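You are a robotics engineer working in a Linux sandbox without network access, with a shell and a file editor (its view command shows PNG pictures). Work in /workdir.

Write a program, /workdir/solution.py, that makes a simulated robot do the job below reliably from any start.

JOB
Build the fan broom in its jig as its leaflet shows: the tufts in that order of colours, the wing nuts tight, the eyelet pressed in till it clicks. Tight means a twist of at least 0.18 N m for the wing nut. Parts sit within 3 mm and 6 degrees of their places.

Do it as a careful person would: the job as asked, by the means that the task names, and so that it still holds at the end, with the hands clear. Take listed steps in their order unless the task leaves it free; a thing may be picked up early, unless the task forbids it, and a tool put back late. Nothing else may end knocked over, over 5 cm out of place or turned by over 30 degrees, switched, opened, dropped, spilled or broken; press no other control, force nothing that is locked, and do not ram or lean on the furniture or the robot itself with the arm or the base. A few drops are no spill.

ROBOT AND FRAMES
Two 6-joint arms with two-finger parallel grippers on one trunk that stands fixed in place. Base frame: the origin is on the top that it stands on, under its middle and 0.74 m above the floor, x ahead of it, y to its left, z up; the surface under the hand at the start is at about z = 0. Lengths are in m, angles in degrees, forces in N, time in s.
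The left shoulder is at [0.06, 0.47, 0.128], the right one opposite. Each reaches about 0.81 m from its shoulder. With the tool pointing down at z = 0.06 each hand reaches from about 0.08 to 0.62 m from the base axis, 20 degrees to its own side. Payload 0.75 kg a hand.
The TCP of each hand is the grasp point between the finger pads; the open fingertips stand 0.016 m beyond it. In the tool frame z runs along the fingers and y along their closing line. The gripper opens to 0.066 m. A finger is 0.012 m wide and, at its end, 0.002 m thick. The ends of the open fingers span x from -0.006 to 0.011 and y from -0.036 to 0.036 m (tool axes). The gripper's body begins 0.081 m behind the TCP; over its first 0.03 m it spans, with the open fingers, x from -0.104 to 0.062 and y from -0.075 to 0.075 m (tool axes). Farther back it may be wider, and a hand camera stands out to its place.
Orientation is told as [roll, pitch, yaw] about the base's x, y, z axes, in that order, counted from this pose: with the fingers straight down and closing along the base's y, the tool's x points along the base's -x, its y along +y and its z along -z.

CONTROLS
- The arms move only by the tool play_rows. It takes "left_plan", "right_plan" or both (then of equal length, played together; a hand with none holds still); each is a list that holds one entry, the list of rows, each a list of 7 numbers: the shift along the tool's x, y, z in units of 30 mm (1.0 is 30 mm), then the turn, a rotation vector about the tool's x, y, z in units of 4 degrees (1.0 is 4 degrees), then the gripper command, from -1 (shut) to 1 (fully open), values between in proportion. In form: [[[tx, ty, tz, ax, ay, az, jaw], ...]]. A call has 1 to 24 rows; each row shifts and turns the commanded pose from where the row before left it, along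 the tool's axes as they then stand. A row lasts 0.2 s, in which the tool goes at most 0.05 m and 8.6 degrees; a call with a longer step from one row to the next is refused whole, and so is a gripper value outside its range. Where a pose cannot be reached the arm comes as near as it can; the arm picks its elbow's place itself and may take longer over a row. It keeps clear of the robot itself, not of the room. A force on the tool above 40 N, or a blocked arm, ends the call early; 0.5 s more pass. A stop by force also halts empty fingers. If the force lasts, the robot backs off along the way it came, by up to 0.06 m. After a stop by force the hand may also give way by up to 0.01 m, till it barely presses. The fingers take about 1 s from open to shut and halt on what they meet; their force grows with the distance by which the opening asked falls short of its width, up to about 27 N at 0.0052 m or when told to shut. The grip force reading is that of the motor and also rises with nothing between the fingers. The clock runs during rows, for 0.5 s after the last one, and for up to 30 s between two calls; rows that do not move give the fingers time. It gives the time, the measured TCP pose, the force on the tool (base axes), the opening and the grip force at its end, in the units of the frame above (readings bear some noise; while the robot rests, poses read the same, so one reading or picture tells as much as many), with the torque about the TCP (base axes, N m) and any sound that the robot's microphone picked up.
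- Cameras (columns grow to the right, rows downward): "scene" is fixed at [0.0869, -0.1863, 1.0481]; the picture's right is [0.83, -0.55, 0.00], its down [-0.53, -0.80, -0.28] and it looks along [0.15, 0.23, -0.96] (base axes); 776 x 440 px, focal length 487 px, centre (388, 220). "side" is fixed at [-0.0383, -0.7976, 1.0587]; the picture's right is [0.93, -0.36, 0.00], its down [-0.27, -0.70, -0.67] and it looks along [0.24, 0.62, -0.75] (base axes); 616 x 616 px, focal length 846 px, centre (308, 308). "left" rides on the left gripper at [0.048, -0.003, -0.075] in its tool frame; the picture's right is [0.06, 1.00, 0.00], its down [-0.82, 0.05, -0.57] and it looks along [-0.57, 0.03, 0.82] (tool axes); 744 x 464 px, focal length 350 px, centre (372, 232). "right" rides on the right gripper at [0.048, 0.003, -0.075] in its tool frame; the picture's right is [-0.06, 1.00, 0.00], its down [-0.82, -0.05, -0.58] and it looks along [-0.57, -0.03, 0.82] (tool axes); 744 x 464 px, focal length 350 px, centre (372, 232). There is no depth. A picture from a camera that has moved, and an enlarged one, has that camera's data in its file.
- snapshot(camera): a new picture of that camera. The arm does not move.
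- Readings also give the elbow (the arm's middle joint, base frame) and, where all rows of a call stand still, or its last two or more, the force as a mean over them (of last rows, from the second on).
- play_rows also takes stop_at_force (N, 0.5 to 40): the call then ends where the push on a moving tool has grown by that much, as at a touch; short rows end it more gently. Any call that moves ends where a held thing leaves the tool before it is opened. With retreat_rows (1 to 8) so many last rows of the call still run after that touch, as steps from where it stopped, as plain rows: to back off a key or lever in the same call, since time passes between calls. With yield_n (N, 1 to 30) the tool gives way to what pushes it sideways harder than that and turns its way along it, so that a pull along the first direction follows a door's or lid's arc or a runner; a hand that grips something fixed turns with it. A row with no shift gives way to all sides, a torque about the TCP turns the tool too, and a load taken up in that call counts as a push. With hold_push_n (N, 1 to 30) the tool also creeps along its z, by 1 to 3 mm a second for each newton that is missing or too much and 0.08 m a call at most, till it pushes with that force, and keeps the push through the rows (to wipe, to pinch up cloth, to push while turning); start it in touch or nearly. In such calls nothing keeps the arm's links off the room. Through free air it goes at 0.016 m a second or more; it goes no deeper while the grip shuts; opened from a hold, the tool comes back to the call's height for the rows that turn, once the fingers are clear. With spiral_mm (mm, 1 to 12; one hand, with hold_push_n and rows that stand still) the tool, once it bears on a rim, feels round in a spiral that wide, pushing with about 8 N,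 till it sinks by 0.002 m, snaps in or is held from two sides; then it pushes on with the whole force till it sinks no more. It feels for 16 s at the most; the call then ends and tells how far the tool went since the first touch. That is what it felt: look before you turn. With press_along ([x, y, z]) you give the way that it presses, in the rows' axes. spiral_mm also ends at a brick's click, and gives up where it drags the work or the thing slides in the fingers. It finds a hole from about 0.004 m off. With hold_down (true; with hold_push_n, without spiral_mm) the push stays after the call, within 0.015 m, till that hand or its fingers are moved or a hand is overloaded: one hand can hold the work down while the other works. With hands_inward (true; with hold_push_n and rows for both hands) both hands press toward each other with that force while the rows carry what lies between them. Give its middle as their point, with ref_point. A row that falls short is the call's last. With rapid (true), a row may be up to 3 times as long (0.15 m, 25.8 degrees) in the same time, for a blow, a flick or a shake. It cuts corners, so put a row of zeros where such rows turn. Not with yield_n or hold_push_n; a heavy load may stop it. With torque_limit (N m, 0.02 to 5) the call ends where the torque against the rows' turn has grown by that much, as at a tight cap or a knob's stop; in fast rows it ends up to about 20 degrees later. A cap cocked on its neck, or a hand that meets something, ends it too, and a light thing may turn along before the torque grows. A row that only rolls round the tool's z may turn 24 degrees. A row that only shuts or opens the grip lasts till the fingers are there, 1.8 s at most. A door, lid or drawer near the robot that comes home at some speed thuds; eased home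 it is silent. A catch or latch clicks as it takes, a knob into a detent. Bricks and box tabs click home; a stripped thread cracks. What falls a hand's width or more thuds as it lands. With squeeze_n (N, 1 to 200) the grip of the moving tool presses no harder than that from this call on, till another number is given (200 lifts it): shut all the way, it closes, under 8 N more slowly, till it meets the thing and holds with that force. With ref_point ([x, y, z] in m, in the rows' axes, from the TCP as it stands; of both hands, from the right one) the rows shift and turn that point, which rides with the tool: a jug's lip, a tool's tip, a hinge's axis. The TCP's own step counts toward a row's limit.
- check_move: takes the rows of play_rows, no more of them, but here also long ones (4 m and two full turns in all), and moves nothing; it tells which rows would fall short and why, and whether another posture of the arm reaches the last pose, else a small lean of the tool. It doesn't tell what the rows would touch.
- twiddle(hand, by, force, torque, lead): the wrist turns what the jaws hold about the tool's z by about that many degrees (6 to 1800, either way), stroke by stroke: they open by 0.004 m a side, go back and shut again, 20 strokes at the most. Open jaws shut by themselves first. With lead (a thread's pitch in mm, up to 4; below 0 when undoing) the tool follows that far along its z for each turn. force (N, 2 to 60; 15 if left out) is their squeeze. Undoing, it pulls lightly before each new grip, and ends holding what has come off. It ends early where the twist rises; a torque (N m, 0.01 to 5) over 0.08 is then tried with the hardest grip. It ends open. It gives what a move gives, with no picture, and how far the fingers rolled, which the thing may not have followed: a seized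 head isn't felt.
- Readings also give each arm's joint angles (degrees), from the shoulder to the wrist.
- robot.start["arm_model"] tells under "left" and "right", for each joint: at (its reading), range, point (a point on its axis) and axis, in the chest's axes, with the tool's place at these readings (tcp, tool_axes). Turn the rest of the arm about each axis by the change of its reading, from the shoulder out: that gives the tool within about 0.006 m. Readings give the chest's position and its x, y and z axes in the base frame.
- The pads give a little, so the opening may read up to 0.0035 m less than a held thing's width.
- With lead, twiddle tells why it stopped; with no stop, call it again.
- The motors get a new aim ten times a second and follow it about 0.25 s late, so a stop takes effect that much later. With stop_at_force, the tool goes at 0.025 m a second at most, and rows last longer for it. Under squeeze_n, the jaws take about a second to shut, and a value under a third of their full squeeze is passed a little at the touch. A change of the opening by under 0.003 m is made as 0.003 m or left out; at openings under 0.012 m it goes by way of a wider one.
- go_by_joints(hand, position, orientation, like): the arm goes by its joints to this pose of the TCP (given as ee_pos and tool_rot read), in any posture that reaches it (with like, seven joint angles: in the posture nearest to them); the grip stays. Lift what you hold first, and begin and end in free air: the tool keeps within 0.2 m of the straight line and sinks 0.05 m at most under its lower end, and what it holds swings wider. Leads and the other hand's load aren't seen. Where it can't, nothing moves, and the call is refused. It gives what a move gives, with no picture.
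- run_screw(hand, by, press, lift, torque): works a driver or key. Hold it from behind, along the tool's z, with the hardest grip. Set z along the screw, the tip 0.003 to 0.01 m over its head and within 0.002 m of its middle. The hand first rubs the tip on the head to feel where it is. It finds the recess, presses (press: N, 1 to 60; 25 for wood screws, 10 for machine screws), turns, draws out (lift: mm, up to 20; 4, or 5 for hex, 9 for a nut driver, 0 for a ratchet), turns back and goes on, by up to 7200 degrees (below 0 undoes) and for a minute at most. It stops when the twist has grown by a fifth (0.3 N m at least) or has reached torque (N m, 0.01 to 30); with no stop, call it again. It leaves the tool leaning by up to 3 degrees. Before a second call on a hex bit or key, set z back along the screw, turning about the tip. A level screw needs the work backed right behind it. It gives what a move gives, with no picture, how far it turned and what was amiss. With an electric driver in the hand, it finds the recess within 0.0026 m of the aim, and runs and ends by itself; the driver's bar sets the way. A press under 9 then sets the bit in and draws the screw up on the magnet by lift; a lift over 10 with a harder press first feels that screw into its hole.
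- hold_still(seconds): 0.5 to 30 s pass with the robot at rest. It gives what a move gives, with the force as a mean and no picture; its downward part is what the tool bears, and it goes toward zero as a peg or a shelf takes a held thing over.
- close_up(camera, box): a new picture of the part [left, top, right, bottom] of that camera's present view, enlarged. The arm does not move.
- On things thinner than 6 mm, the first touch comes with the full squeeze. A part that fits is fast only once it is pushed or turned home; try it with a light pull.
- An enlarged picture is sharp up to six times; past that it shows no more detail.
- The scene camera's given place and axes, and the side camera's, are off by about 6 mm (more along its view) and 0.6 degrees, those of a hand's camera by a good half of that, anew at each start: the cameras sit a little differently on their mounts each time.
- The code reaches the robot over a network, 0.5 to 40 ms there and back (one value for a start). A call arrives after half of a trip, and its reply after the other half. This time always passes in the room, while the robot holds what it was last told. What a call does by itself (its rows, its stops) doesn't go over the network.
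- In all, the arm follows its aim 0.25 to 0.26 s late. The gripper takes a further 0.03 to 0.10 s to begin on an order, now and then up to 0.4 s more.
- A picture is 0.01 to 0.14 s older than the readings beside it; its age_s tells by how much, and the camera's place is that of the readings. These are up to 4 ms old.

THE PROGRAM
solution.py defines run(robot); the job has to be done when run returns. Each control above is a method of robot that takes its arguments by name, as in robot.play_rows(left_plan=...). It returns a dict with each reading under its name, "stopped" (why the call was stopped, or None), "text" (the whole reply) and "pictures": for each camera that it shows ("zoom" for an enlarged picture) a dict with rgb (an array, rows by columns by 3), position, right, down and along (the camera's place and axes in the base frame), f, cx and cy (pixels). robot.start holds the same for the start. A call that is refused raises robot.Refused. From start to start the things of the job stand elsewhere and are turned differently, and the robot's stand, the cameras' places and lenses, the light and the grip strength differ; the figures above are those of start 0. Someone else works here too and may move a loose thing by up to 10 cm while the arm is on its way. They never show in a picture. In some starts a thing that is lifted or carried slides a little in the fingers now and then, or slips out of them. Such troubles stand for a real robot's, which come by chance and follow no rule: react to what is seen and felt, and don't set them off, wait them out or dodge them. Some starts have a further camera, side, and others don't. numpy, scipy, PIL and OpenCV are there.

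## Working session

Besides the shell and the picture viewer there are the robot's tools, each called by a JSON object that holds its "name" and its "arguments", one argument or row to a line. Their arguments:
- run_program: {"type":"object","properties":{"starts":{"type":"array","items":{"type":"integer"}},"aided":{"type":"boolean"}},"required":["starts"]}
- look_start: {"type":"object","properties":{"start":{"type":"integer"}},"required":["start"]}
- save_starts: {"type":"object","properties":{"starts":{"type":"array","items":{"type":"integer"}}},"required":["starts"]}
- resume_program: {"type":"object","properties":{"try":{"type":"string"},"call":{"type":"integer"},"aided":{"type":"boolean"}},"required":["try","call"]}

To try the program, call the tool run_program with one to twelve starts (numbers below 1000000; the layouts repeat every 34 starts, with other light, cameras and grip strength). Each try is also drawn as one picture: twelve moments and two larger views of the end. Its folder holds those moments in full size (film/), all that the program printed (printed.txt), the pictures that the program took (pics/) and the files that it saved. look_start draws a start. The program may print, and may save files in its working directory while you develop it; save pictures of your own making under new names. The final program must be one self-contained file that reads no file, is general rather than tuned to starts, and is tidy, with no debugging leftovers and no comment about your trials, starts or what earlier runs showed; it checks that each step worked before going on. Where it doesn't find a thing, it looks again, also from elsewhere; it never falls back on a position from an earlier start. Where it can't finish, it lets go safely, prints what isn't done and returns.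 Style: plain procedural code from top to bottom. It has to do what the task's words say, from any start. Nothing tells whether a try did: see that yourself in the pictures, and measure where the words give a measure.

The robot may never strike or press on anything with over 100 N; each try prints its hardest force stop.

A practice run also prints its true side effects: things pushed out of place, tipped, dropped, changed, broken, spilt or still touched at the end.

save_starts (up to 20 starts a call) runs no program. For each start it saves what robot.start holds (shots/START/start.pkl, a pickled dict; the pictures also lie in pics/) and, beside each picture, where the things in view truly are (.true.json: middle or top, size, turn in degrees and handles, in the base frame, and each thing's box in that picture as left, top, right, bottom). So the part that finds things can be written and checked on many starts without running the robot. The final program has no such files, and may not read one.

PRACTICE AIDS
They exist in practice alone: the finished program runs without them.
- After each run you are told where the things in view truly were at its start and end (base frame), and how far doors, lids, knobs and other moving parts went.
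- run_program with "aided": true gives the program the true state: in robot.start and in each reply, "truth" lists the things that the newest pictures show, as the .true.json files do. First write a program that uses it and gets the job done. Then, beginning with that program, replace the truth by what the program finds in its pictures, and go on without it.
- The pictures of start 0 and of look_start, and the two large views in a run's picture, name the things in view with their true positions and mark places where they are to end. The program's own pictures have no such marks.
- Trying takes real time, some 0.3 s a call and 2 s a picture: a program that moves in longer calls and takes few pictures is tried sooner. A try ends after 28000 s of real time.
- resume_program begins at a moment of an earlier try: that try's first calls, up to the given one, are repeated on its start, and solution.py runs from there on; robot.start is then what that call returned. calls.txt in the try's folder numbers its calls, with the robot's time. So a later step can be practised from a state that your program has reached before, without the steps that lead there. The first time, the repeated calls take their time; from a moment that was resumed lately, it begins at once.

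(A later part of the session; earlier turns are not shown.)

```bash
cd /workdir; cat src/e_calib.py src/f_search.py | head -c 29000
```

```text
# ---------------------------------------------------------------- cameras and calibration

JIG_MIDDLE = shift(0, 83, 33)
SHEET = shift(z=5) @ turn('y', 30)
SHEET_CORNERS = np.array([(0, -210, 0), (0, 210, 0), (0, 210, 297), (0, -210, 297)], float)


def hide(pic, pose, corners, margin=0):
    """Leave out the part of the picture that this convex body covers."""
    pixels, depth = project(pic, corners, pose)
    if depth.min() > 3:
        hull = cv2.convexHull(np.clip(pixels, -3e4, 3e4).astype(np.int32))
        cv2.fillConvexPoly(pic['free'], hull, 0)
        cv2.polylines(pic['free'], [hull], True, 0, 2 * margin + 1)


def hide_fingers(pic, pose, width):
    for side in (1, -1):
        for corners in (np.vstack([FINGER_TIP, FINGER_NECK, FINGER_ROOT[4:] * (.7, .7, 1)]), FINGER_ROOT,
                        block(-25, 22, 5, 75, -80, -55)):
            hide(pic, pose, (corners + (0, width / 2, 0)) * (1, side, 1), 4)


def prepare(camera, raw):
    """A picture with the best known pose of its camera."""
    pic = dict(lens_of(camera, raw), rgb=np.asarray(raw['rgb'], np.float32) * CAMERA[camera]['gains'], pose=eye(camera))
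    if camera in HANDS:
        pic['tool'] = tool(camera)
        hide_fingers(pic, pic['tool'], ARM[camera]['width'])
    return pic


def eye(camera):
    """The camera's present pose."""
    return tool(camera) @ ARM[camera]['mount'] if camera in HANDS else CAMERA[camera]['pose']


def take(camera, box=None):
    reply = call('snapshot', camera=camera) if box is None else call('close_up', camera=camera, box=box)
    return prepare(camera, next(iter(reply['pictures'].values())))


def take_close(camera, points, margin):
    """An enlarged picture of these points and the margin around them."""
    lens = dict(CAMERA[camera], pose=eye(camera))
    pixels, depth = project(lens, points)
    size = np.array(lens['free'].shape[::-1], float)
    share = np.clip(((np.ptp(pixels, axis=0) + 2 * margin * lens['f'] / max(depth.min(), 20)) / size).max(), .25, 1)
    corner = np.clip((pixels.min(0) + pixels.max(0) - size * share) / 2, 0, size * (1 - share))
    return take(camera, np.r_[corner, corner + size * share].round().astype(int).tolist() if share < .9 else None)


def line_edges(model, pic, pose):
    """Like outline, for a model that is only a list of lines, with the same step of colour across each."""
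    pixels = project(pic, model['points'], pose)[0]
    along = project(pic, model['points'] + .1 * model['tangents'], pose)[0] - pixels
    keep = np.flatnonzero(in_view(pic, pixels))
    normals = along[:, ::-1] * (1, -1) / (norm(along, axis=1)[:, None] + 1e-9)
    return keep, normals[keep], np.tile(model['step'], (len(keep), 1))


def line_model(lines, count, step):
    shares = np.linspace(.1, .9, count)[:, None]
    return dict(points=np.vstack([a + (b - a) * shares for a, b in lines]), step=step, rough=0.,
                tangents=np.vstack([np.tile((b - a) / norm(b - a), (count, 1)) for a, b in lines]))


def find_mount(hand):
    """Where the camera sits, from the outline of the open fingers."""
    lines = []
    for side in (1, -1):
        tip, neck = ((corners + (0, ARM[hand]['width'] / 2, 0)) * (1, side, 1) for corners in (FINGER_TIP, FINGER_NECK))
        lines += [line[::side] for line in ((neck[2], tip[2]), (tip[1], tip[0]), (tip[0], neck[0]))]
    pic = take(hand)
    pic['free'][:] = 1
    pose, share = fit_model(line_model(lines, 16, (0, 0, -.6)), pic, pic['tool'], (4, 4, 5, .4, .4, .4),
                            (40, 25, 12, 6, 3), edges=line_edges)[:2]
    if share > .75:
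        ARM[hand]['mount'] = inv(pose) @ pic['pose']
    return share > .75


def calibrate():
    """Fit the joints' offsets and the jig's place to all views of the jig."""
    def misfit(x):
        ROOM['jig'], ARM['left']['offsets'], ARM['right']['offsets'] = flat(*x[:3]), x[3:9], x[9:]
        rows = [(x - ROOM['first fit']) / (15, 15, 2, *[2, .7, .7, 2, 2, 2] * 2)]
        for hand, q, seen, spread in ROOM['views']:
            camera = forward(hand, q + ARM[hand]['offsets']) @ ARM[hand]['mount']
            rows.append(untwist(inv(ROOM['jig'] @ JIG_MIDDLE) @ camera @ seen @ JIG_MIDDLE) / spread)
        return np.concatenate(rows)

    ROOM['fit'] = least_squares(misfit, ROOM['fit'], loss='soft_l1', f_scale=2., max_nfev=12).x
    misfit(ROOM['fit'])
    lay_out_room()


def bearing(hand, point):
    return np.degrees(np.arctan2(point[1] - shoulder(hand)[1], point[0] - shoulder(hand)[0]))


def is_free(hand, pose, room=15):
    q = joints_for(hand, pose)
    return q is not None and clearance(hand, q, ROOM['tall'] + ROOM['low'], bulk(hand)) > room


def view_pose(hand, point, range_, yaws, pitches):
    """The first free pose of the tool from which its camera has the point ahead of the fingers, at that range."""
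    ray = np.array([0, -.23, 1])
    ahead, outward = apply(ARM[hand]['mount'], ray / norm(ray) * range_), flat(*point[:2], bearing(hand, point), point[2])
    poses = (outward @ turn('y', -leaning) @ pointing(yaw, pitch) @ shift(*-ahead)
             for leaning in (0, 10, 20, 30) for pitch in pitches for yaw in yaws)
    return next((pose for pose in poses if is_free(hand, pose)), None)


def look_from(hand, point, range_, turned, pitches=(0, 15, 30)):
    """Bring the hand's camera to see a point, with the hand turned by about so much; tells whether it can."""
    pose = view_pose(hand, point, range_, turned * np.array([1, .8, 1.3, .5, 1.6]), pitches)
    if pose is not None:
        take_turn(hand)
        ARM[hand]['jaw'] = FULL_OPEN
        travel(hand, pose)
    return pose is not None


def find_jig(pic):
    """The jig's pose in a picture of the whole table, or None."""
    guess, score = spot_jig(pic, (0, 800, -500, 500), range(-180, 180, 6))
    pic['free'] &= cv2.erode((pic['rgb'].max(2) > 60).astype(np.uint8), np.ones((3, 3)))
    reaches = (25, 18, 12, 7, 4, 3) if pic['camera'] in HANDS else (8, 5, 3, 2)
    doubt = (15, 15, 15, 4, 4, 5) if pic['camera'] in HANDS else (15, 15, 10, 1, 1, 5)
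    pose, share, count = fit_model(ROOM['model'], pic, guess, doubt, reaches)[:3]
    return pose if score > .15 and share > .5 and count > 100 else None


def find_leaflet(pics):
    """Where the leaflet stands beside the jig: its white sheet is brighter than all around it."""
    rim = line_model(list(zip(SHEET_CORNERS, np.roll(SHEET_CORNERS, -1, 0))), 20, (0, 0, .25))
    inward = np.cross((1, 0, 0), rim['tangents']) * 5
    poses = np.array([flat(x, y, yaw) for x in range(150, 240, 4) for y in range(-80, 280, 6) for yaw in range(-8, 9, 2)])
    score = np.zeros(len(poses))
    for pic in pics:
        light, sides = np.log(cv2.blur(pic['rgb'].min(2), (3, 3)) + 12), []
        for points in (rim['points'] + inward, rim['points'] - inward):
            moved = np.einsum('nij,kj->nki', poses, np.c_[apply(SHEET, points), np.ones(len(points))])[..., :3]
            pixels, depth = project(pic, moved, ROOM['jig'])
            sides.append(np.where(in_view(pic, pixels) & (depth > 20), sample(light, np.clip(pixels, -9, 9999)), np.nan))
        score += np.nansum(np.clip(sides[0] - sides[1], -.1, .25) * (sides[0] > np.median(light) - .3), 1)
    return poses[score.argmax()] if score.max() > 4 else None


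def look_at_jig(hand, range_, turned, pitches):
    if not look_from(hand, apply(ROOM['jig'], [0, 70, 30]), range_, turned, pitches):
        return
    pic = take(hand)
    if any(view[0] == hand for view in ROOM['views']):
        seen, share, _, spread = fit_model(ROOM['model'], pic, ROOM['jig'], (15, 15, 15, 4, 4, 4), (25, 14, 7, 4, 3))[:4]
    else:
        seen, share, spread = find_jig(dict(pic, free=pic['free'].copy())), 1., np.zeros(6)
    if seen is not None and share > .6:
        ROOM['views'].append((hand, ARM[hand]['q'], inv(pic['pose']) @ seen, np.hypot(3 * spread, [.5] * 3 + [.12] * 3)))
        calibrate()


def set_up(robot):
    """Find the jig and the leaflet, and learn how far the arms and their cameras are off."""
    ROOM.update(robot=robot, views=[], heard='', mistakes=[], play=np.zeros(6), model=make_model(jig_solids(), 3), jig=flat(360, -90, 0), leaflet=shift(150, 95))
    lay_out_room()
    for hand in HANDS:
        pose = read_pose(robot.start, hand)
        mount = inv(pose) @ given_pose(robot.start['pictures'][hand])
        ARM[hand].update({'q': inverse(hand, pose), 'sent': pose, 'offsets': np.zeros(6), 'mount': mount,
                          'joints': robot.start[hand + '_joint angles'], 'jaw': FULL_OPEN, 'width': FULL_OPEN,
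                          'load': np.zeros((0, 4)), 'part': None})
    for camera, raw in robot.start['pictures'].items():
        CAMERA[camera] = dict(lens_of(camera, raw), gains=white_balance(raw), pose=given_pose(raw))
    for hand in HANDS:
        resync(hand)
        park(hand)
        for angle in (0, 40, -40, 80):
            if angle:
                slide(hand, tool(hand) @ turn('z', angle))
            if find_mount(hand):
                break
        else:
            raise Trouble(f'the {hand} fingers were not recognised')
    ROOM['fixed'] = [camera for camera in robot.start['pictures'] if camera not in HANDS]
    pics = {camera: take(camera) for camera in ROOM['fixed']}
    seen = {camera: find_jig(pic) for camera, pic in pics.items()}
    seen = {camera: pose for camera, pose in seen.items() if pose is not None}
    for pose in list(seen.values())[:1]:
        ROOM['jig'] = flat(*pose[:2, 3], heading(pose))
    ROOM['fit'] = ROOM['first fit'] = np.r_[ROOM['jig'][:2, 3], heading(ROOM['jig']), np.zeros(12)]
    pics = [dict(pics[camera], pose=ROOM['jig'] @ inv(pose) @ pics[camera]['pose']) for camera, pose in seen.items()]
    leaflet = find_leaflet(pics)
    ROOM['leaflet'] = ROOM['leaflet'] if leaflet is None else leaflet
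    lay_out_room()
    for hand in HANDS:
        for view in ((300, 0, (5, -5, -15)), (200, 80, (0, 15, 30)), (200, -80, (0, 15, 30)), (190, 0, (15, 0, -10))):
            look_at_jig(hand, *view)
        if sum(view[0] == hand for view in ROOM['views']) < 2:
            raise Trouble(f'the {hand} camera did not find the jig')
        park(hand)
    for camera, pose in seen.items():
        CAMERA[camera]['pose'] = ROOM['jig'] @ inv(pose) @ CAMERA[camera]['pose']


# ---------------------------------------------------------------- recognising the parts

SHAPES = {'clamp': clamp_solids, 'washer': washer_solids, 'nut': nut_solids, 'eyelet': eyelet_solids}
MIDDLE = {'tuft': (0, 31, 0), 'clamp': (0, 101, 4.5), 'washer': (0, 0, 1.3), 'nut': (0, 0, 10), 'eyelet': (0, 0, 14)}
METAL = ('washer', 'nut', 'eyelet')
# The ways a part can rest on a level face, each with the span of headings over which it looks different.
RESTS = {'tuft': [(shift(0, -31, 7), 360)], 'clamp': [(shift(0, -101), 360)], 'washer': [(np.eye(4), 1)],
         'nut': [(np.eye(4), 180), *((shift(0, 10, 7) @ turn('x', 90) @ turn('z', rolled), 360) for rolled in (0, -16, 16)),
                 (shift(z=5.9) @ turn('x', 115) @ shift(z=-10), 360)],
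         'eyelet': [(np.eye(4), 1), (shift(0, 14, 11.5) @ turn('x', 90), 360), (shift(z=21) @ turn('x', 180), 1)]}


def make_part(kind, colour=None, seat=None):
    solids = tuft_solids(colour) if kind == 'tuft' else SHAPES[kind]()
    model = make_model(solids, *{'tuft': (2, DULL, .5), 'clamp': (3, DULL)}.get(kind, [1]))
    pieces = {'tuft': [corners for corners, _ in solids], 'clamp': arc(73, 129, 54, 0, 9, 4)}.get(kind, [model['corners']])
    return dict(kind=kind, colour=colour, solids=solids, model=model, pieces=pieces, seat=seat,
                pose=None, last=None, done=False, fast=False)


def middle_of(part, pose=None):
    return apply(part['pose'] if pose is None else pose, MIDDLE[part['kind']])


def alike(part, pose):
    """The poses in which the part looks the same as in this one."""
    step = {'washer': 15, 'eyelet': 15, 'nut': 180}.get(part['kind'], 360)
    return [pose @ turn('z', angle) for angle in range(0, 360, step)]


def hulls(parts):
    return [faces(apply(part['pose'], piece)) for part in parts if part['pose'] is not None for piece in part['pieces']]


def seated(kind):
    return [part for part in PARTS if part['done'] and part['kind'] == kind]


def floors(point, radius):
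    """The heights of the level faces within this radius of a point, the highest first."""
    levels = [(CLAMP_TOP, hulls([clamp])) for clamp in seated('clamp')]
    levels += [(z, [solid for solid in ROOM['fittings'] if solid_top(solid) > z - 1]) for z in (HANDLE_TOP, 12)]
    return [z for z, solids in levels if distance(solids, np.array([(*point[:2], z - 1)]))[0] < radius] + [0]


def solid_top(solid):
    return -solid[solid[:, 2].argmax(), 3]


def on_level(pic, pixels, height):
    """Where the rays through these pixels meet the level plane at this height."""
    rays = np.c_[(pixels - pic['centre']) / pic['f'], np.ones(len(pixels))] @ pic['pose'][:3, :3].T
    return pic['pose'][:3, 3] + rays * (height - pic['pose'][2, 3]) / rays[:, 2:]


def edge_field(rgb, seen, softness):
    """Each cell's edge as a complex number: up to 1 long, at twice the angle of the edge's normal."""
    down, across = np.gradient(np.log(cv2.GaussianBlur(rgb, (0, 0), .6) + 12), axis=(0, 1))
    field = ((across + 1j * down) ** 2).sum(2)
    return field / (np.abs(field) + softness ** 2) * cv2.erode(seen.astype(np.uint8), np.ones((3, 3)))


def standouts(pic, area, height):
    """Small grey things with edges in many directions, the plainest first."""
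    rgb, seen, places = top_view(pic, area, height, 2)
    field = edge_field(rgb, seen, .08) * likeness(cv2.GaussianBlur(rgb, (0, 0), 1), STEEL, .12)
    size, real, imaginary = (cv2.GaussianBlur(np.float32(a), (0, 0), 4) for a in (np.abs(field), field.real, field.imag))
    score = size - np.hypot(real, imaginary)
    peaks = (score == cv2.dilate(score, np.ones((13, 13)))) & (score > .08)
    return places[peaks][np.argsort(-score[peaks])]


def match_outline(pic, model, poses, middle, radius, extent, cell):
    """For each pose, the best match of the model's outline with the picture, shifted by up to the radius, as (score, pose)."""
    steps, half, whole = round(radius / cell), round(extent / cell), dict(pic, free=np.ones_like(pic['free']))
    area = np.repeat(middle[:2], 2) + np.tile((-steps - half, steps + half + .5), 2) * cell
    field, size = edge_field(*top_view(pic, area, middle[2], cell)[:2], .04), 2 * steps + 1
    for pose in poses:
        shown, normals, _ = outline(model, whole, pose)
        if len(shown) > 10:
            pixels = project(pic, model['points'][shown], pose)[0]
            at, ahead = ((on_level(pic, p, middle[2]) - middle) @ (1, 1j, 0) / cell for p in (pixels, pixels + normals[:, ::-1] * (1, -1)))
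            columns, rows = (np.clip(a.round(), -half, half).astype(int) + half for a in (at.real, at.imag))
            weights = -np.exp(-2j * np.angle(ahead - at)) / len(shown)
            score = sum((field[v:v + size, u:u + size] * w).real for u, v, w in zip(columns, rows, weights))
            v, u = np.unravel_index(score.argmax(), score.shape)
            yield score[v, u], shift((u - steps) * cell, (v - steps) * cell) @ pose


def spot_metal(pic, part, point, radius):
    """The best match of a metal part near this point, as (score, pose)."""
    best = (0., None)
    for floor in floors(point, radius + 12):
        middle = on_level(pic, project(pic, point[None])[0], floor + 8)[0]
        poses = (flat(*middle[:2], yaw, floor) @ rest for rest, span in RESTS[part['kind']] for yaw in range(0, span, 10))
        for score, pose in match_outline(pic, part['model'], poses, middle, radius, 28, .5 if pic['camera'] in HANDS else 1):
            if score > best[0] and floors(middle_of(part, pose), 7)[0] == floor:
                best = score, pose
    return best


def spot_coloured(pic, part, area, floor=0):
    """Matches of a tuft's binding or of the clamp by their colour, as (score, pose), the best first."""
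    colour, rest, cell = part['solids'][0][1], RESTS[part['kind']][0][0], 2.5
    coloured = [corners for corners, material in part['solids'] if material == colour]
    radius = norm(apply(rest, np.vstack(coloured))[:, :2], axis=1).max() + 14
    rgb, seen, places = top_view(pic, np.add(area, np.array([-1, 1, -1, 1]) * radius), floor + 8, cell)

    def stencil(yaw):
        inner = paint(coloured, turn('z', yaw) @ rest, radius, cell)
        around = cv2.dilate(inner, np.ones((9, 9))) - cv2.dilate(inner, np.ones((3, 3)))
        inner = cv2.erode(inner, np.ones((2, 2)))
        return [inner / inner.sum() - around / around.sum()]

    score, yaws = best_matches([np.where(seen, likeness(rgb, colour, .17), .35)], stencil, range(0, 360, 5))
    score *= ((places[..., :2] >= area[::2]) & (places[..., :2] <= area[1::2])).all(2)
    while score.max() > .35:
        peak = np.unravel_index(score.argmax(), score.shape)
        poses = [flat(*places[peak][:2], yaws[peak] + flip, floor) @ rest for flip in (0, 180)]
        yield score[peak], max(poses, key=lambda pose: straw_at(pic, pose)) if part['kind'] == 'tuft' else poses[0]
        score[norm(places - places[peak], axis=2) < radius] = 0


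def straw_at(pic, pose):
    """How much the picture looks like straw, in colour and grain, where a tuft in this pose has its straw."""
    x, y = np.meshgrid(np.arange(-12, 12.1, .75), np.arange(64, 110, 1.5))
    pixels = project(pic, np.stack([x, y, np.full(x.shape, 3.)], -1), pose)[0]
    seen = cv2.erode(in_view(pic, pixels).astype(np.uint8), np.ones((3, 3))) > 0
    if (seen & (np.abs(x) < 4)).sum() < 30:
        return .6
    rgb = sample(pic['rgb'], np.clip(pixels, -9, 9999))
    along, across = np.minimum(np.abs(np.gradient(np.log(rgb.mean(2) + 12))), .15)
    return 20 * (across - along)[seen].mean() + likeness(rgb, STRAW, .08)[seen & (np.abs(x) < 4)].mean()


def fit_part(pic, part, guess, doubt, tilt=1., height=2.5):
    """A part's pose fitted to the picture, and the share of its outline that fits."""
    middle = middle_of(part, guess)
    reaches = np.array((2, 1.2, .6, .3, 0)) * doubt * pic['f'] / project(pic, middle)[1]
    doubts = doubt, doubt, height, tilt, tilt, 2 * doubt
    pose, share, count = fit_model(part['model'], pic, guess, doubts, reaches, shift(*middle))[:3]
    return pose, share * (count > 20)


def fit_coloured(pic, part, guess, **doubts):
    """The pose of a tuft or the clamp that lies about where it is guessed, or None."""
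    area = np.repeat(middle_of(part, guess)[:2], 2) + (-20, 20, -20, 20)
    spots = spot_coloured(pic, part, area, (guess @ inv(RESTS[part['kind']][0][0]))[2, 3])
    fits = (fit_part(pic, part, pose, 4, **doubts) for pose in [pose for _, pose in itertools.islice(spots, 1)] + [guess])
    return next((pose for pose, share in fits if share > .5), None)


def levelled(part, pose):
    """The pose with the height and lean of the rest that it is near, if it is near one."""
    floor = floors(middle_of(part, pose), 7)[0]
    for (rest, _), same in itertools.product(RESTS[part['kind']], alike(part, pose)):
        place = same @ inv(rest)
        if place[2, 2] > .991 and abs(place[2, 3] - floor) < 5:
            return flat(*(middle_of(part, pose)[:2]), heading(place), floor) @ rest
    return pose


def is_dark(pic, part, pose):
    """Whether the part is much darker than what lies around it, as the eyelet is."""
    corners, middle = apply(pose, part['model']['corners']), middle_of(part, pose)
    inner, outer = (sample(pic['rgb'], project(pic, points[None])[0]).mean(2)
                    for points in (middle + (corners - middle) * .8, np.c_[circle(32, middle[:2], 32), np.zeros(32)]))
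    return np.median(inner) < .5 * np.median(outer)


def recognise(pic, point, radius, parts):
    """Which of these metal parts is near this point, as (score, kind, pose); a score under 1 means none."""
    best = (0., None, None)
    for kind, part in {part['kind']: part for part in parts}.items():
        score, pose = spot_metal(pic, part, point, radius)
        if score > .3 and is_dark(pic, part, pose) == (kind == 'eyelet'):
            pose, share = fit_part(pic, part, pose, 2)
            best = max(best, (score + share - .15 * (kind == 'washer'), kind, pose), key=lambda match: match[0])
    return best


# ---------------------------------------------------------------- searching the table

def table_cells():
    """Points of the table top where a part can lie."""
    x, y = np.meshgrid(np.arange(-90, ROOM['jig'][0, 3] + 380, 20.), ROOM['jig'][1, 3] + np.arange(-535, 710, 20.))
    cells = np.c_[x.ravel(), y.ravel(), np.full(x.size, 9.)]
    reached = np.min([norm(cells[:, :2] - shoulder(hand)[:2], axis=1) for hand in HANDS], 0) < 740
    return cells[reached & (distance(ROOM['tall'], cells) > 0)]


def in_sight(lens, points, solids):
    """Which points the camera sees well, from above and past these solids."""
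    pixels, depth = project(lens, points)
    rays = lens['pose'][:3, 3] - points
    good = in_view(lens, pixels) & (depth > 20) & (norm(rays[:, :2], axis=1) < 1.2 * rays[:, 2])
    for share in (0, .05, .12, .25, .5):
        good[good] = distance(solids, points[good] + rays[good] * share) > 0
    return good


def scan(camera, cells):
    """Take a picture and enter the missing parts that it shows among these cells."""
    pic = take(camera)
    screens = ROOM['tall'] + [faces(arm_hull(hand)) for hand in HANDS if hand != camera]
    shown = in_sight(pic, cells, screens)
    if not shown.any():
        return
    area = np.c_[cells[shown, :2].min(0) - 15, cells[shown, :2].max(0) + 15].ravel()

    def is_new(point, kind):
        known = hulls(part for part in PARTS if not part['done'] or kind == part['kind'])
        return (norm(cells[:, :2] - point[:2], axis=1).min() < 25 and in_sight(pic, point[None], screens)[0]
                and sum(norm(point[:2] - place[:2]) < 12 for what, place in ROOM['mistakes'] if what == kind) <= (camera in HANDS)
                and (not known or distance(known, point[None])[0] > 2))

    def enter(score, kind, pose):
        for part in missing(kind)[:1]:
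            if score > 1.05 and is_new(middle_of(part, pose), kind):
                part['pose'] = levelled(part, pose)

    for part in sorted(missing('clamp', 'tuft'), key=lambda part: part['kind']):
        part['pose'] = next((pose for score, pose in spot_coloured(pic, part, area)
                             if score > .5 and is_new(middle_of(part, pose), part['kind'])), None)
    closes, doubtful = [], []
    for point in [point for point in standouts(pic, area, 9) if is_new(point, None)][:40]:
        if missing(*METAL) and is_new(point, None):
            around = point + prism(circle(32, corners=4), 0, 0)
            if not any(in_view(close, project(close, around)[0]).all() for close in closes):
                closes.append(take_close(camera, around, 8))
            close = max(closes, key=lambda close: in_view(close, project(close, around)[0]).sum())
            doubtful.append(recognise(close, point, 14, missing(*METAL)))
            if doubtful[-1][0] > 1.4:
                enter(*doubtful.pop())
    for match in sorted(doubtful, key=lambda match: -match[0]):
        enter(*match)


def missing(*kinds):
    return [part for part in PARTS if part['pose'] is None and part['kind'] in kinds]


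def sweep(cells, height):
    """Bring a hand's camera over these cells, view by view; gives that hand each time."""
    views = []
    for hand in HANDS:
        lens = dict(CAMERA[hand], pose=ARM[hand]['mount'], free=CAMERA[hand]['free'].copy())
        hide_fingers(lens, np.eye(4), FULL_OPEN)
        lens['free'] = cv2.erode(lens['free'], np.ones((61, 61)), borderValue=0)
        for angle, radius, turned, pitch in itertools.product(range(-60, 125, 15), (220, 320, 420, 500), (0, 90, -90), (0, 22)):
            pose = flat(*shoulder(hand)[:2], angle * SIGN[hand], height) @ shift(radius) @ pointing(turned, pitch)
            if is_free(hand, pose, 25):
                views.append((hand, pose, in_sight(dict(lens, pose=pose @ ARM[hand]['mount']), cells, ROOM['tall'])))
    left, chosen = np.ones(len(cells), bool), []
    while views:
        hand, pose, seen = max(views, key=lambda view: (view[2] & left).sum())
        if (seen & left).sum() < 4:
            break
        left &= ~seen
        chosen.append((hand, pose))
    for hand in sorted(HANDS, key=lambda hand: (hand == 'left') != bool(missing('tuft'))):
        for pose in [pose for who, pose in chosen if who == hand]:
            ARM[hand]['jaw'] = FULL_OPEN
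            take_turn(hand)
            travel(hand, pose)
            yield hand


def cameras(near):
    """Ever new views of the table as (camera, cells): around a point first, then from the fixed cameras, then all over."""
    cells = table_cells()
    if near is not None:
        around = cells[norm(cells[:, :2] - near[:2], axis=1) < 135]
        yield from ((hand, around) for hand in sweep(around, 170))
    cells = cells[distance(ROOM['low'][1:], cells) > 0]
    for hand in HANDS:
        park(hand)
    yield from ((camera, cells) for camera in ROOM['fixed'])
    yield from ((hand, cells) for hand in sweep(cells, 260))


def search(parts, near=None):
    """Look till these parts are found."""
    for camera, cells in cameras(near):
        scan(camera, cells)
        if all(part['pose'] is not None for part in parts):
            return True
    ROOM['mistakes'] = []
    return False
```

```bash
cd /workdir; cat src/e_calib.py src/f_search.py | tail -c +29001; cat src/g_plan.py
```

```text
# ---------------------------------------------------------------- choosing holds and resting places

DETOUR = 4.


def make_hold(pose, point, width, spare, cost, seats):
    """A way to hold a part: the tool's pose on it, and the point that the fingers press on."""
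    return dict(pose=pose, pinch=apply(inv(pose), point), width=width, opening=min(FULL_OPEN, width + 2 * spare),
                cost=cost, seats=seats, sag=0.)


def grip(point, depth, width, spare, yaw, pitch, roll=0, cost=0., seats=True):
    """A hold with the fingertips so deep beyond the point."""
    pose = shift(*point) @ pointing(yaw, pitch, roll) @ shift(-TIP[0], 0, depth - TIP[2])
    return make_hold(pose, point, width, spare, cost + (roll / 12) ** 2, seats)


def low_grip(pose, point, across, floor, width, spare, pitch, roll=0, cost=0., seats=True):
    """A hold across a flat part that lies in this pose, with the lower corner of the fingertips on the floor."""
    pinch, slope, side = apply(pose, point), np.radians(abs(pitch)), 1 if pitch >= 0 else -1
    height = min(3.5, pinch[2] - floor + .4)
    beside = (min(10, height / np.tan(slope + .01)) - height / np.tan(1.29 - slope)) / 2
    level = max(floor + .4 + (width / 2 + spare + 2) * abs(np.sin(np.radians(roll))), pinch[2] - 6.6)
    corner = flat(*pinch[:2], heading(pose @ across) + 90, level) @ shift(side * beside) @ turn('x', roll)
    on_part = inv(pose) @ corner @ pointing(0, pitch) @ shift(5 * side - TIP[0], 0, -TIP[2])
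    return dict(make_hold(on_part, point, width, spare, cost + (roll / 8) ** 2, seats), sag=1.2)


HOLDS = {
    'tuft': [grip((0, along, 0), depth, 13.8, spare, yaw, pitch, roll, cost + 1.5 * (yaw > 0), along > 40)
             for along, depth, spare, cost in ((48, 3.5, 5.5, 0), (54, 2.5, 2.5, 4), (12, 2.5, 2.5, 6), (70, 2.5, 2.5, 12))
             for yaw in (90, -90) for pitch in range(-30, 31, 10) for roll in (-16, -8, 0, 8, 16)],
    'clamp': [grip((*polar(101, angle), 4.5), 2.5, 56, 5, yaw - angle, pitch, cost=abs(angle) / 4)
              for angle in (0, -20, 20) for yaw in (0, 180) for pitch in range(-18, 19, 6)],
    'washer': [grip((0, 0, 1.3), 3, 22, 6, 90, pitch, cost=.3 * (pitch < 0)) for pitch in range(-24, 41, 8)]
    + [low_grip(np.eye(4), (0, 0, 1.3), np.eye(4), 0, 22, spare, pitch, cost=12 - spare)
       for spare in (6, 2.5) for pitch in range(-16, 33, 8)],
    'nut': [grip((0, 0, 5), 2.5, 14, 7, 0, pitch) for pitch in range(-25, 26, 5)],
    'eyelet': [grip((0, 0, 17), 3, 23, spare, 90, pitch, cost=6 - spare, seats=abs(pitch) < 45)
               for spare in (6, 2.5) for pitch in [*range(-40, 41, 8), *range(50, 311, 10)]]}
TIPPING = {'nut': 20, 'eyelet': 10}


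def holds_of(part, pose):
    """The holds on a part in this pose. A nut can also be taken by both wing tips or, as it lies, by one wing from its top."""
    if part['kind'] != 'nut':
        return HOLDS[part['kind']]
    floor, ways = floors(middle_of(part, pose), 7)[0], list(itertools.product((0, 180), range(-50, 51, 5)))
    tips = [low_grip(pose, (0, 0, 16), turn('y', flip), floor, 36, spare, pitch, 0, 7 - spare, False)
            for flip, pitch in ways for spare in (7, 3)]
    wings = [low_grip(pose, (13.35 * side, 0, 16.9), turn('y', 18.5 * side + flip), floor, 10.5, 3, pitch, roll, 3, False)
             for flip, pitch in ways for side in (1, -1) for roll in (0, -12, 12) if lean(pose) > 45]
    return HOLDS['nut'] + tips + [hold for hold in wings if hold['pose'][2, 2] < -.15]


def obstacles(without):
    """The jig and all the parts but one."""
    return ROOM['fittings'] + hulls(part for part in PARTS if part is not without)


def seated_hulls(parts):
    """The room that these parts will take up in the jig."""
    return hulls(dict(part, pose=ROOM['jig'] @ part['seat']) for part in parts)


def effort(hand, pose, opening, solids):
    """How awkward it is to work at this pose of the tool, and to come and go; infinite where it cannot be done."""
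    joints = []
    for stop in (pose, shift(z=28) @ pose, pose @ shift(z=-45)):
        joints.append(joints_for(hand, stop))
        if joints[-1] is None:
            return np.inf
    points = np.vstack([BODY, finger_points(opening)])
    heights = apply(pose, points[:, :3])[:, 2] - points[:, 3]
    far = min(heights[:len(BODY)].min(), clearance(hand, joints[0], ROOM['tall'], points))
    if heights.min() < .1 or far < 6:
        return np.inf
    room = distance(solids, apply(pose, points[:, :3])) - 1.2 * points[:, 3]
    near = room.min()
    if near < -2 or room[points[:, 2] > TIP[2] - 1].min() < .3:
        return np.inf
    stretch = max(0, 60 - min(q[2] for q in joints)) / 14
    tightness = 3 / (max(near, 0) + .5) + 10 * max(-near, 0) + 20 / far
    return (lean(pose) / 20) ** 2 + stretch ** 2 + tightness + (max(abs(q[5]) for q in joints) / 160) ** 8


def easiest(grasps, poses, solids, bound=np.inf):
    """The cheapest of some (cost, hand, hold) at one of some (cost, pose) of the part, as (cost, hand, hold, pose)."""
    best = (bound, None, None, None)
    for cost, hand, hold, *_ in grasps:
        for extra, pose in poses:
            down = -pose[2, :3] @ hold['pose'][:3, 2]
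            if down > .5 and cost + extra + 16 * (1 - down) < best[0]:
                total = cost + extra + effort(hand, pose @ hold['pose'], hold['opening'], solids)
                best = (total, hand, hold, pose) if total < best[0] else best
    return best


def usable(holds, poses, solids):
    """Each hand and hold that can be used at one of these poses of the part, as (cost, hand, hold, pose), easiest first."""
    found = [easiest([(hold['cost'], hand, hold)], [(0, pose) for pose in poses], solids) for hand in HANDS for hold in holds]
    return sorted((grasp for grasp in found if grasp[1]), key=lambda grasp: grasp[0])


def is_in_the_way(part):
    """Whether the parts that go in before this one would hem it in."""
    before = seated_hulls(itertools.takewhile(lambda other: other is not part, PARTS))
    if part['pose'] is None or not before or distance(before, middle_of(part)[None])[0] > 150:
        return False
    now, later = ([grasp[0] for grasp in usable(holds_of(part, part['pose']), alike(part, part['pose']), solids)] + [99]
                  for solids in (obstacles(part), obstacles(part) + before))
    return later[0] > now[0] + 1.5


def resting_places(part, hands, near, solids):
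    """Poses in which the part can be put down on the table, free of all else and handy for these hands."""
    cells, solids = table_cells(), solids + ROOM['tall']
    room = distance(solids, cells)
    reach = np.array([norm(cells[:, :2] - shoulder(hand)[:2], axis=1) for hand in hands])
    cost = (np.maximum(reach - 470, 0) + np.maximum(280 - reach, 0)).sum(0) / 30 + norm(cells - near, axis=1) / 200
    cost = np.where((room > 30) & (cells[:, 0] > 40), cost + 250 / np.maximum(room, 1), np.inf)
    spots = 0
    while cost.min() < np.inf and spots < 12:
        spot, poses = cells[cost.argmin()], []
        for rest, span in RESTS[part['kind']][:2]:
            footprint = (np.argwhere(paint([corners for corners, _ in part['solids']], rest, 180, 6))[:, ::-1] - 30) * 6.
            places = [flat(*spot[:2], yaw) for yaw in range(0, span, 20)]
            poses += [place @ rest for place in places
                      if distance(solids, apply(place, np.c_[footprint, np.full(len(footprint), 5)])).min() > 10]
        cost[norm(cells - spot, axis=1) < (45 if poses else 5)] = np.inf
        spots += bool(poses)
        yield from poses


def releases(part, rest):
    """The (cost, pose) in which the part can be let go so that it comes to this rest."""
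    most = TIPPING.get(part['kind'], 0) * (lean(rest) < 1)
    return [((tip / 8) ** 2, shift(z=7 * np.sin(np.radians(abs(tip)))) @ pose @ turn('x', tip))
            for tip in sorted(range(-most, most + 1, 5), key=abs) for pose in alike(part, rest)]


def onward_cost(part, rest, gives, solids, bound):
    """What it costs to go on from a rest: to the seat, or else by a hold from the part's top, which can set it upright."""
    poses = [(0, pose) for pose in alike(part, rest)]
    cost = easiest(gives[:40], poses, solids, bound)[0]
    holds = [hold for hold in holds_of(part, rest) if hold['pose'][2, 2] < -.55] if cost > 40 else []
    return easiest([(40 + hold['cost'], hand, hold) for hand in HANDS for hold in holds], poses, solids, cost)[0]


def plan(part, seats, aside=False):
    """The next move of a part, straight to a seat or to a rest from which that is easier; None if there is none.

    Gives the hand, the hold, the part's pose as that hold counts it, the pose to bring it to, and whether that is a seat.
    """
    solids, holds = obstacles(part), holds_of(part, part['pose'])
    takes = usable(holds, alike(part, part['pose']), solids)
    gives = usable([hold for hold in holds if hold['seats']], seats, solids)
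    if not gives:
        raise Trouble(f'the seat of the {part["kind"]} is blocked or out of reach')
    if not takes:
        return None
    best = min(((take[0] + give[0] - take[2]['cost'], *take[1:], give[3], True) for take in takes for give in gives
                if take[1] == give[1] and take[2] is give[2] and not aside), key=lambda move: move[0], default=(np.inf,))
    least = DETOUR + takes[0][0] + gives[0][0]
    later = solids + seated_hulls(PARTS)
    for rest in resting_places(part, {takes[0][1], gives[0][1]}, middle_of(part), later) if best[0] > least + 2 else ():
        bound = best[0] - DETOUR - takes[0][0]
        onward = onward_cost(part, rest, gives, later, bound)
        if onward >= bound:
            continue
        cost, hand, hold, release = easiest(takes, releases(part, rest), solids, best[0] - DETOUR - onward)
        if hand:
            start = next(take[3] for take in takes if take[1] == hand and take[2] is hold)
            best = DETOUR + onward + cost, hand, hold, start, release, False
    ROOM['plan cost'] = best[0]
    return best[1:] or None
```

```bash
cd /workdir; cat src/h_handle.py
```

```text
# ---------------------------------------------------------------- picking up and putting down

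# How high over its seat a part begins to go in, and how high it is let go.
SEATING = {'tuft': (13., .5), 'clamp': (21.3, 1.5), 'washer': (12.3, 5.5), 'nut': (4., -1.), 'eyelet': (10.5, 0.)}
# How far the plate and the clamp can move against the stock.
PLAY = np.array([1.5, 2, 1, 1.2, 1, .6])
# Where to aim, try by try, outward and sideways from the shoulder. A soft arm that presses down slides outward.
AIMS = ((-.2, 0), (-1.1, 0), (.8, 0), (-.2, 1), (-.2, -1), (-2, 0), (-1.1, 1.3), (-1.1, -1.3))


def name(part):
    return {BLUE: 'blue ', YELLOW: 'yellow ', RED: 'red ', GREEN: 'green ', None: ''}[part['colour']] + part['kind']


def offset(part, pose, other):
    """How far the part's middle lies off between two of its poses, and how far it is turned."""
    return norm(middle_of(part, pose) - middle_of(part, other)), norm(untwist(inv(pose) @ other)[3:])


def close_look(hand, part, pose, margin):
    return take_close(hand, apply(pose, part['model']['points']), margin)


def forget(part, reason):
    """Note that the part is not where it was thought to be."""
    part.update(last=middle_of(part), pose=None, done=False)
    raise Trouble(f'the {name(part)} {reason}')


def find_again(hand, part):
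    """Look for the part about where it should lie."""
    pic, middle = close_look(hand, part, part['pose'], 22), middle_of(part)
    if part['kind'] in METAL:
        score, _, pose = recognise(pic, middle, 16, [part])
        pose = pose if score > .9 else None
    else:
        pose = fit_coloured(pic, part, part['pose'])
    if pose is None:
        ROOM['mistakes'].append((part['kind'], middle))
        forget(part, 'was not where it had been seen')
    part['pose'] = min(alike(part, levelled(part, pose)), key=lambda same: offset(part, same, part['pose'])[1])


def pick(hand, part, hold):
    """Take hold of the part and lift it; tells whether it lay as planned."""
    arm, planned = ARM[hand], part['pose']
    take_turn(hand)
    arm['jaw'] = FULL_OPEN
    travel(hand, planned @ hold['pose'] @ shift(z=-45))
    find_again(hand, part)
    moved = max(offset(part, planned, part['pose']))
    before, now = (effort(hand, pose @ hold['pose'], hold['opening'], obstacles(part)) for pose in (planned, part['pose']))
    if moved > 14 or (moved > 2 and now > before + 3):
        return False
    arm['jaw'] = min(FULL_OPEN, hold['opening'] + 14)
    go(hand, part['pose'] @ hold['pose'] @ shift(z=-20), 20, 1.5)
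    pose, share = fit_part(close_look(hand, part, part['pose'], 8), part, part['pose'], 2)
    if share < .4:
        forget(part, 'was gone when the hand came down')
    jaws(hand, hold['opening'])
    goal = shift(z=-hold['sag']) @ pose @ hold['pose']
    slide(hand, goal @ shift(z=-3), 5)
    settle(hand, goal, .8, 4)
    jaws(hand, 0)
    if not hold['width'] - 5 < arm['width'] < hold['width'] + 3:
        back_off(hand, hold['opening'])
        raise Trouble(f'the fingers missed the {name(part)}')
    held = inv(tool(hand)) @ pose
    arm.update(part=part, hold=hold)
    note_held(hand, shift(y=-apply(held @ hold['pose'], hold['pinch'])[1]) @ held)
    slide(hand, shift(z=20) @ tool(hand), 7)
    check_hold(hand)
    return True


def note_held(hand, held):
    corners = apply(held, np.vstack(ARM[hand]['part']['pieces'])[::2])
    ARM[hand].update(held=held, load=np.c_[corners, np.zeros(len(corners))])


def is_holding(hand):
    return ARM[hand]['part'] is not None and ARM[hand]['width'] > ARM[hand]['hold']['width'] - 6


def look_in_hand(hand):
    """See how the part sits in the fingers, for it may have slid; tells whether it was made out."""
    arm, part = ARM[hand], ARM[hand]['part']
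    if not is_holding(hand):
        raise Trouble(f'the {name(part)} slipped out of the fingers')
    pic = close_look(hand, part, tool(hand) @ arm['held'], 10)
    pose = track(pic, part, pic['tool'] @ arm['held'], pic['tool'] @ shift(*arm['hold']['pinch']))
    if pose is not None:
        note_held(hand, inv(pic['tool']) @ pose)
    return pose is not None


def check_hold(hand):
    """Make sure that the part sits in the fingers about as it should."""
    arm = ARM[hand]
    if not look_in_hand(hand) or lean(arm['hold']['pose'] @ arm['held']) > 22:
        raise Trouble(f'the {name(arm["part"])} sits askew in the fingers')


def track(pic, part, known, pinch):
    """The pose of a held part, which can only have slid and turned about the pinch, or None."""
    reaches = np.array((3, 1.5, .7, 0) if part['kind'] in METAL else (9, 6, 3, 0)) * pic['f'] / 100
    expected, best = max(len(outline(part['model'], pic, known)[0]), 25), (.33, None)
    rolls = (0, -13, 13) if part['kind'] == 'nut' else (0,)
    for x, z, angle, rolled in itertools.product((0, -5, 5), (0, 4), (0, -15, 15, -35, 35, -55, 55), rolls):
        guess = pinch @ shift(x, 0, z) @ turn('y', angle) @ inv(pinch) @ known @ turn('z', rolled)
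        pose, share, count = fit_model(part['model'], pic, guess, (3, .5, 1.5, 1.5, 6, 2), reaches, pinch)[:3]
        best = max(best, (min(share, count / expected) - .12 * bool(x or z or angle), pose), key=lambda fit: fit[0])
        if best[0] > .62:
            break
    return best[1]


def back_off(hand, opening):
    """Let go and draw the hand back."""
    jaws(hand, opening)
    ARM[hand].update(load=np.zeros((0, 4)), part=None)
    pose = tool(hand)
    path = straight(hand, pose, pose @ shift(z=-45), 10) or raised(hand, pose)
    if path:
        glide(hand, path)
    jaws(hand, FULL_OPEN)


def put_down(hand, release):
    """Set the held part down on the table in this pose."""
    arm, part = ARM[hand], ARM[hand]['part']
    travel(hand, shift(z=15) @ release @ inv(arm['held']))
    check_hold(hand)
    goal = shift(z=-.5) @ release @ inv(arm['held'])
    slide(hand, shift(z=4) @ goal, 4)
    slide(hand, goal, 2)
    part['pose'] = tool(hand) @ arm['held']
    back_off(hand, arm['hold']['opening'])
    find_again(hand, part)


def put_aside(hand):
    """Put what the hand holds back where it lay on the table, or else at the handiest free place."""
    arm, part = ARM[hand], ARM[hand]['part']
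    solids = obstacles(part)
    rests = [(0, part['pose'])] if floors(middle_of(part), 7)[0] == 0 else []
    rests += [(8, rest) for rest in resting_places(part, [hand], tool(hand)[:3, 3], solids + seated_hulls(PARTS))]
    poses = [(detour + cost + rise, shift(z=rise) @ release) for rise in (0, 3, 6, 12) for detour, rest in rests
             for cost, release in releases(part, rest)]
    for held in (arm['held'], inv(arm['hold']['pose'])):
        release = easiest([(0, hand, dict(arm['hold'], pose=inv(held)))], poses, solids)[3]
        if release is not None:
            travel(hand, shift(z=15) @ release @ inv(held))
            slide(hand, release @ inv(held), 3)
            break
    part['pose'] = tool(hand) @ arm['held']
    back_off(hand, arm['hold']['opening'])


def recover():
    """After a trouble, put down what a hand still holds, or note where it fell."""
    for hand in HANDS:
        arm, part = ARM[hand], ARM[hand]['part']
        if part is not None:
            jaws(hand, 0)
            if is_holding(hand):
                put_aside(hand)
            else:
                part.update(last=middle_of(part, tool(hand) @ arm['held']), pose=None)
                arm.update(load=np.zeros((0, 4)), part=None)


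# ---------------------------------------------------------------- fitting the parts into the jig

def look_at_seat(hand, seat, guess):
    """The stock's pose as the hand's camera has it, about this seat; the stock has some play in its jig."""
    pic, part = take(hand), ARM[hand]['part']
    for piece in part['pieces'] if part else ():
        hide(pic, pic['tool'] @ ARM[hand]['held'], piece, 5)
    doubt, middle = np.r_[3, 3, 2, .5, .5, .5, PLAY / 2], shift(*seat[:3, 3])
    fits = (fit_model(ROOM['model'], pic, guess, doubt, reaches, guess @ middle, play=ROOM['play'])
            for reaches in ((4, 3, 3), (8, 4, 3), (14, 8, 4, 3)))
    pose, share, _, _, found = max(fits, key=lambda fit: fit[1] - .02 * norm((fit[0] @ middle - guess @ middle)[:3, 3]))
    if share < .4:
        return guess
    ROOM['play'] = np.clip(found, -PLAY, PLAY)
    return pose


def find_mark(hand, jig):
    """How far the stud or the hole that the held part is meant for lies off its place."""
    part = ARM[hand]['part']
    if part['kind'] == 'eyelet':
        top, model = HANDLE_TOP, make_model([(prism(circle(6.5, corners=32), HANDLE_TOP - .02, HANDLE_TOP), HOLE)], .5, BROWN)
    else:
        top, model = STUD_TOP, make_model([(stud_solid(STUD_TOP - 8, corners=24), STEEL)], .5, DULL)
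    place = jig @ shift(*(STUDS[1] if part['kind'] == 'clamp' else part['seat'][:2, 3]))
    pic = take_close(hand, apply(place, model['points']), 8)
    score, pose = next(match_outline(pic, model, [place], apply(place, (0, 0, top)), 3.5, 12, .15), (0, None))
    return shift(*(inv(place) @ pose)[:2, 3]) if score > .45 else np.eye(4)


def look_past(hand, seat):
    """Hold the part beside and over its seat, so that the camera sees that; gives the stock's pose and the seat in it."""
    arm, part = ARM[hand], ARM[hand]['part']
    above = ROOM['jig'] @ shift(0, 30 * (part['kind'] == 'clamp'), SEATING[part['kind']][0]) @ seat @ inv(arm['held'])
    back = -np.r_[above[:2, 0], 0] * (part['kind'] != 'tuft')
    poses = [shift(*(back * way + (0, 0, height))) @ above for way, height in ((24, 17), (14, 24), (0, 36), (0, 17))]
    pivot = flat(*poses[2][:2, 3], bearing(hand, above[:3, 3]), poses[2][2, 3])
    poses += [pivot @ turn('y', -leaning) @ inv(pivot) @ poses[2] for leaning in range(2, 15, 2)]
    travel(hand, within_reach(hand, poses))
    check_hold(hand)
    jig = look_at_seat(hand, seat, ROOM['jig'])
    return jig, seat if part['kind'] == 'tuft' else find_mark(hand, jig) @ seat


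def held_off(hand, pose, q=None):
    """How far the held part's foot is from where it would be in this pose, and how far it is turned from it."""
    arm = ARM[hand]
    now, foot = forward(hand, (arm['q'] if q is None else q) + arm['offsets']) @ arm['held'], (0, MIDDLE[arm['part']['kind']][1], 0)
    return np.r_[apply(now, foot) - apply(pose, foot), wrap(heading(now) - heading(pose))]


def sink(hand, goal, drop):
    """Let the held part down by so much, towards a pose.

    Friction spoils every turning back, so shoulder and elbow only go on as they went; waist and wrist make up for the miss.
    """
    arm, steering = ARM[hand], np.eye(6)[[0, 4, 5]]
    end = inverse(hand, shift(z=-drop) @ tool(hand)) - arm['offsets']
    miss, *others = (held_off(hand, goal, q)[[0, 1, 3]] for q in (end, *(end + steering)))
    step = end - arm['q'] - .7 * np.clip(miss @ inv(others - miss), (-.6, -1.2, -3), (.6, 1.2, 3)) @ steering
    sent = inverse(hand, arm['sent'])
    sent[[0, 5]] = (arm['q'] + FRICTION * np.clip(step / FINE, -1, 1))[[0, 5]]
    play(hand, [forward(hand, sent + step)])


def lower(hand, goal):
    """Lower the held part step by step, till it has come to this pose or sticks."""
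    lag, left = 0, held_off(hand, goal)[2]
    while left > .8 and lag < 6:
        drop = np.clip(left, 1.5, 2.5)
        sink(hand, goal, drop)
        before, left = left, held_off(hand, goal)[2]
        lag = max(0, lag + drop - (before - left))


def try_seat(hand, seat, aim):
    """One try at getting the held part into its seat; gives the stock's pose and the seat in it, or None.

    A tuft is let down short of its slot's end, or of the clamp if that is on already, and then pushed in.
    """
    arm, part = ARM[hand], ARM[hand]['part']
    entry, release = SEATING[part['kind']]
    jig, seat = look_past(hand, seat)
    short = seat @ shift(y=41 if seated('clamp') else 4) if part['kind'] == 'tuft' else seat
    aimed = shift(*apply(turn('z', bearing(hand, tool(hand)[:3, 3])), (*aim, 0)))

    def straight_by(height):
        return shift(z=height) @ tool(hand)

    slide(hand, within_reach(hand, (shift(z=entry + height) @ jig @ short @ inv(arm['held']) for height in (21, 16, 11, 7))), 8)
    slide(hand, straight_by(-5), 2.5)
    lower(hand, aimed @ shift(z=entry + 6) @ jig @ short)
    check_hold(hand)
    lower(hand, aimed @ shift(z=entry - 5) @ jig @ short)
    doubtful = not look_in_hand(hand) and part['kind'] == 'washer'
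    height = held_off(hand, jig @ short)[2]
    if doubtful or height > entry - 2.3 or lean(tool(hand) @ arm['held']) > 12:
        slide(hand, straight_by(entry + 7 - height), 4)
        return None
    if release < entry - 6:
        lower(hand, straight_by(release - height) @ arm['held'])
    if part['kind'] == 'tuft':
        slide(hand, shift(z=release) @ jig @ seat @ shift(y=-3) @ inv(arm['held']), 2)
    return jig, seat


def insert(hand, planned):
    """Bring the held part to its seat, in about the planned pose, and let go there; tells whether it sits."""
    arm, part = ARM[hand], ARM[hand]['part']
    seat = shift(z=-SEATING[part['kind']][1]) @ inv(ROOM['jig']) @ planned
    jig, seat = next(filter(None, (try_seat(hand, seat, aim) for aim in AIMS)), (None, None))
    if jig is None:
        raise Trouble(f'the {name(part)} would not go in')
    part['pose'] = ROOM['jig'] @ seat
    back_off(hand, min(arm['hold']['opening'], arm['hold']['width'] + 11))
    return check_seat(hand, part, seat, jig)


def binding_off(pic, part, seat):
    """How far the outer end of a tuft's binding lies off its place, along the slot of this seat."""
    along, angle = np.meshgrid(np.arange(41, 80, .5), np.radians(np.arange(-40, 41, 10)))
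    pixels = project(pic, np.stack([6.8 * np.sin(angle), along, 6.8 * np.cos(angle)], -1), seat)[0]
    bound = (likeness(sample(pic['rgb'], np.clip(pixels, -9, 9999)), part['colour'], .2) > .4).mean(0) > .3
    return along[0, np.cumsum(bound - .5).argmax()] - 59.7 if in_view(pic, pixels).mean() > .8 else np.inf


def find_in_seat(pic, part, seat):
    """The pose of a part that is in this seat or close to it, or None."""
    if part['kind'] in METAL:
        guess = next(match_outline(pic, part['model'], [seat], middle_of(part, seat), 5, 28, .4), (0, seat))[1]
        pose, share = fit_part(pic, part, guess, 1.5, 2)
        return pose if share > .35 else None
    if part['kind'] == 'tuft' and seated('clamp'):
        return seat if abs(binding_off(pic, part, seat)) < 2.8 else None
    return fit_coloured(pic, part, seat, height=.7)


def check_seat(hand, part, seat, jig):
    """See whether the part sits in its seat, in doubt also from other sides, and if so make it a part of the jig."""
    seen = False
    for turned in (None, 60, -60):
        if part['done'] or (turned and not look_from(hand, middle_of(part, jig @ seat), 130, turned)):
            continue
        jig = look_at_seat(hand, seat, jig)
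        pose = find_in_seat(close_look(hand, part, jig @ seat, 10 if part['kind'] in METAL else 15), part, jig @ seat)
        if pose is not None:
            off, askew = offset(part, pose, jig @ seat)
            part['done'] = off < 4 and lean(pose) < 7 if part['kind'] in METAL else off < 2.2 and askew < 4
            part['pose'], seen = ROOM['jig'] @ inv(jig) @ pose, True
    if not seen:
        forget(part, 'was not seen in its seat')
    rebuild_jig()
    return part['done']


def check_tufts():
    """See that the tufts still lie in their slots; one that has been moved has to go in again."""
    doubtful = seated('tuft')
    for hand, turned in itertools.product(sorted(HANDS, key=is_parked), (0, 70, -70)):
        if doubtful and look_from(hand, apply(ROOM['jig'], (0, 130, 30)), 200, turned):
            jig = look_at_seat(hand, JIG_MIDDLE, ROOM['jig'])
            pic = take_close(hand, np.array([apply(jig @ part['seat'], (0, 60, 0)) for part in doubtful]), 30)
            doubtful = [part for part in doubtful if abs(binding_off(pic, part, jig @ part['seat'])) > 3.5]
    for part in doubtful:
        part.update(last=middle_of(part), pose=None, done=False)
    rebuild_jig()


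def rebuild_jig():
    """The jig's model with the parts that sit in it."""
    solids = jig_solids()
    for part in (part for part in PARTS if part['done']):
        if part['kind'] == 'clamp':
            solids += [(apply(part['seat'], corners), material) for corners, material in part['solids']]
        else:
            solids += [(apply(inv(ROOM['jig']) @ part['pose'], piece), UNSURE) for piece in part['pieces']]
    ROOM['model'] = make_model(solids, 3)


def bring(part, aside=False):
    """One move of a part, to its seat or to a better place on the table; tells whether that was all that is needed."""
    if part['pose'] is None and not search([part], part['last']):
        raise Trouble(f'the {name(part)} was not found')
    release = shift(z=SEATING[part['kind']][1]) @ ROOM['jig'] @ part['seat']
    seats = [release @ turn('z', angle) for angle in range(0, 360, 15 if part['kind'] in METAL else 360)]
    move = plan(part, seats, aside)
    if move is None:
        ROOM['mistakes'].append((part['kind'], middle_of(part)))
        forget(part, 'lies where no hand can take it')
    hand, hold, part['pose'], goal, seating = move
    if not pick(hand, part, hold):
        return False
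    if seating:
        return insert(hand, goal)
    put_down(hand, goal)
    return aside
```

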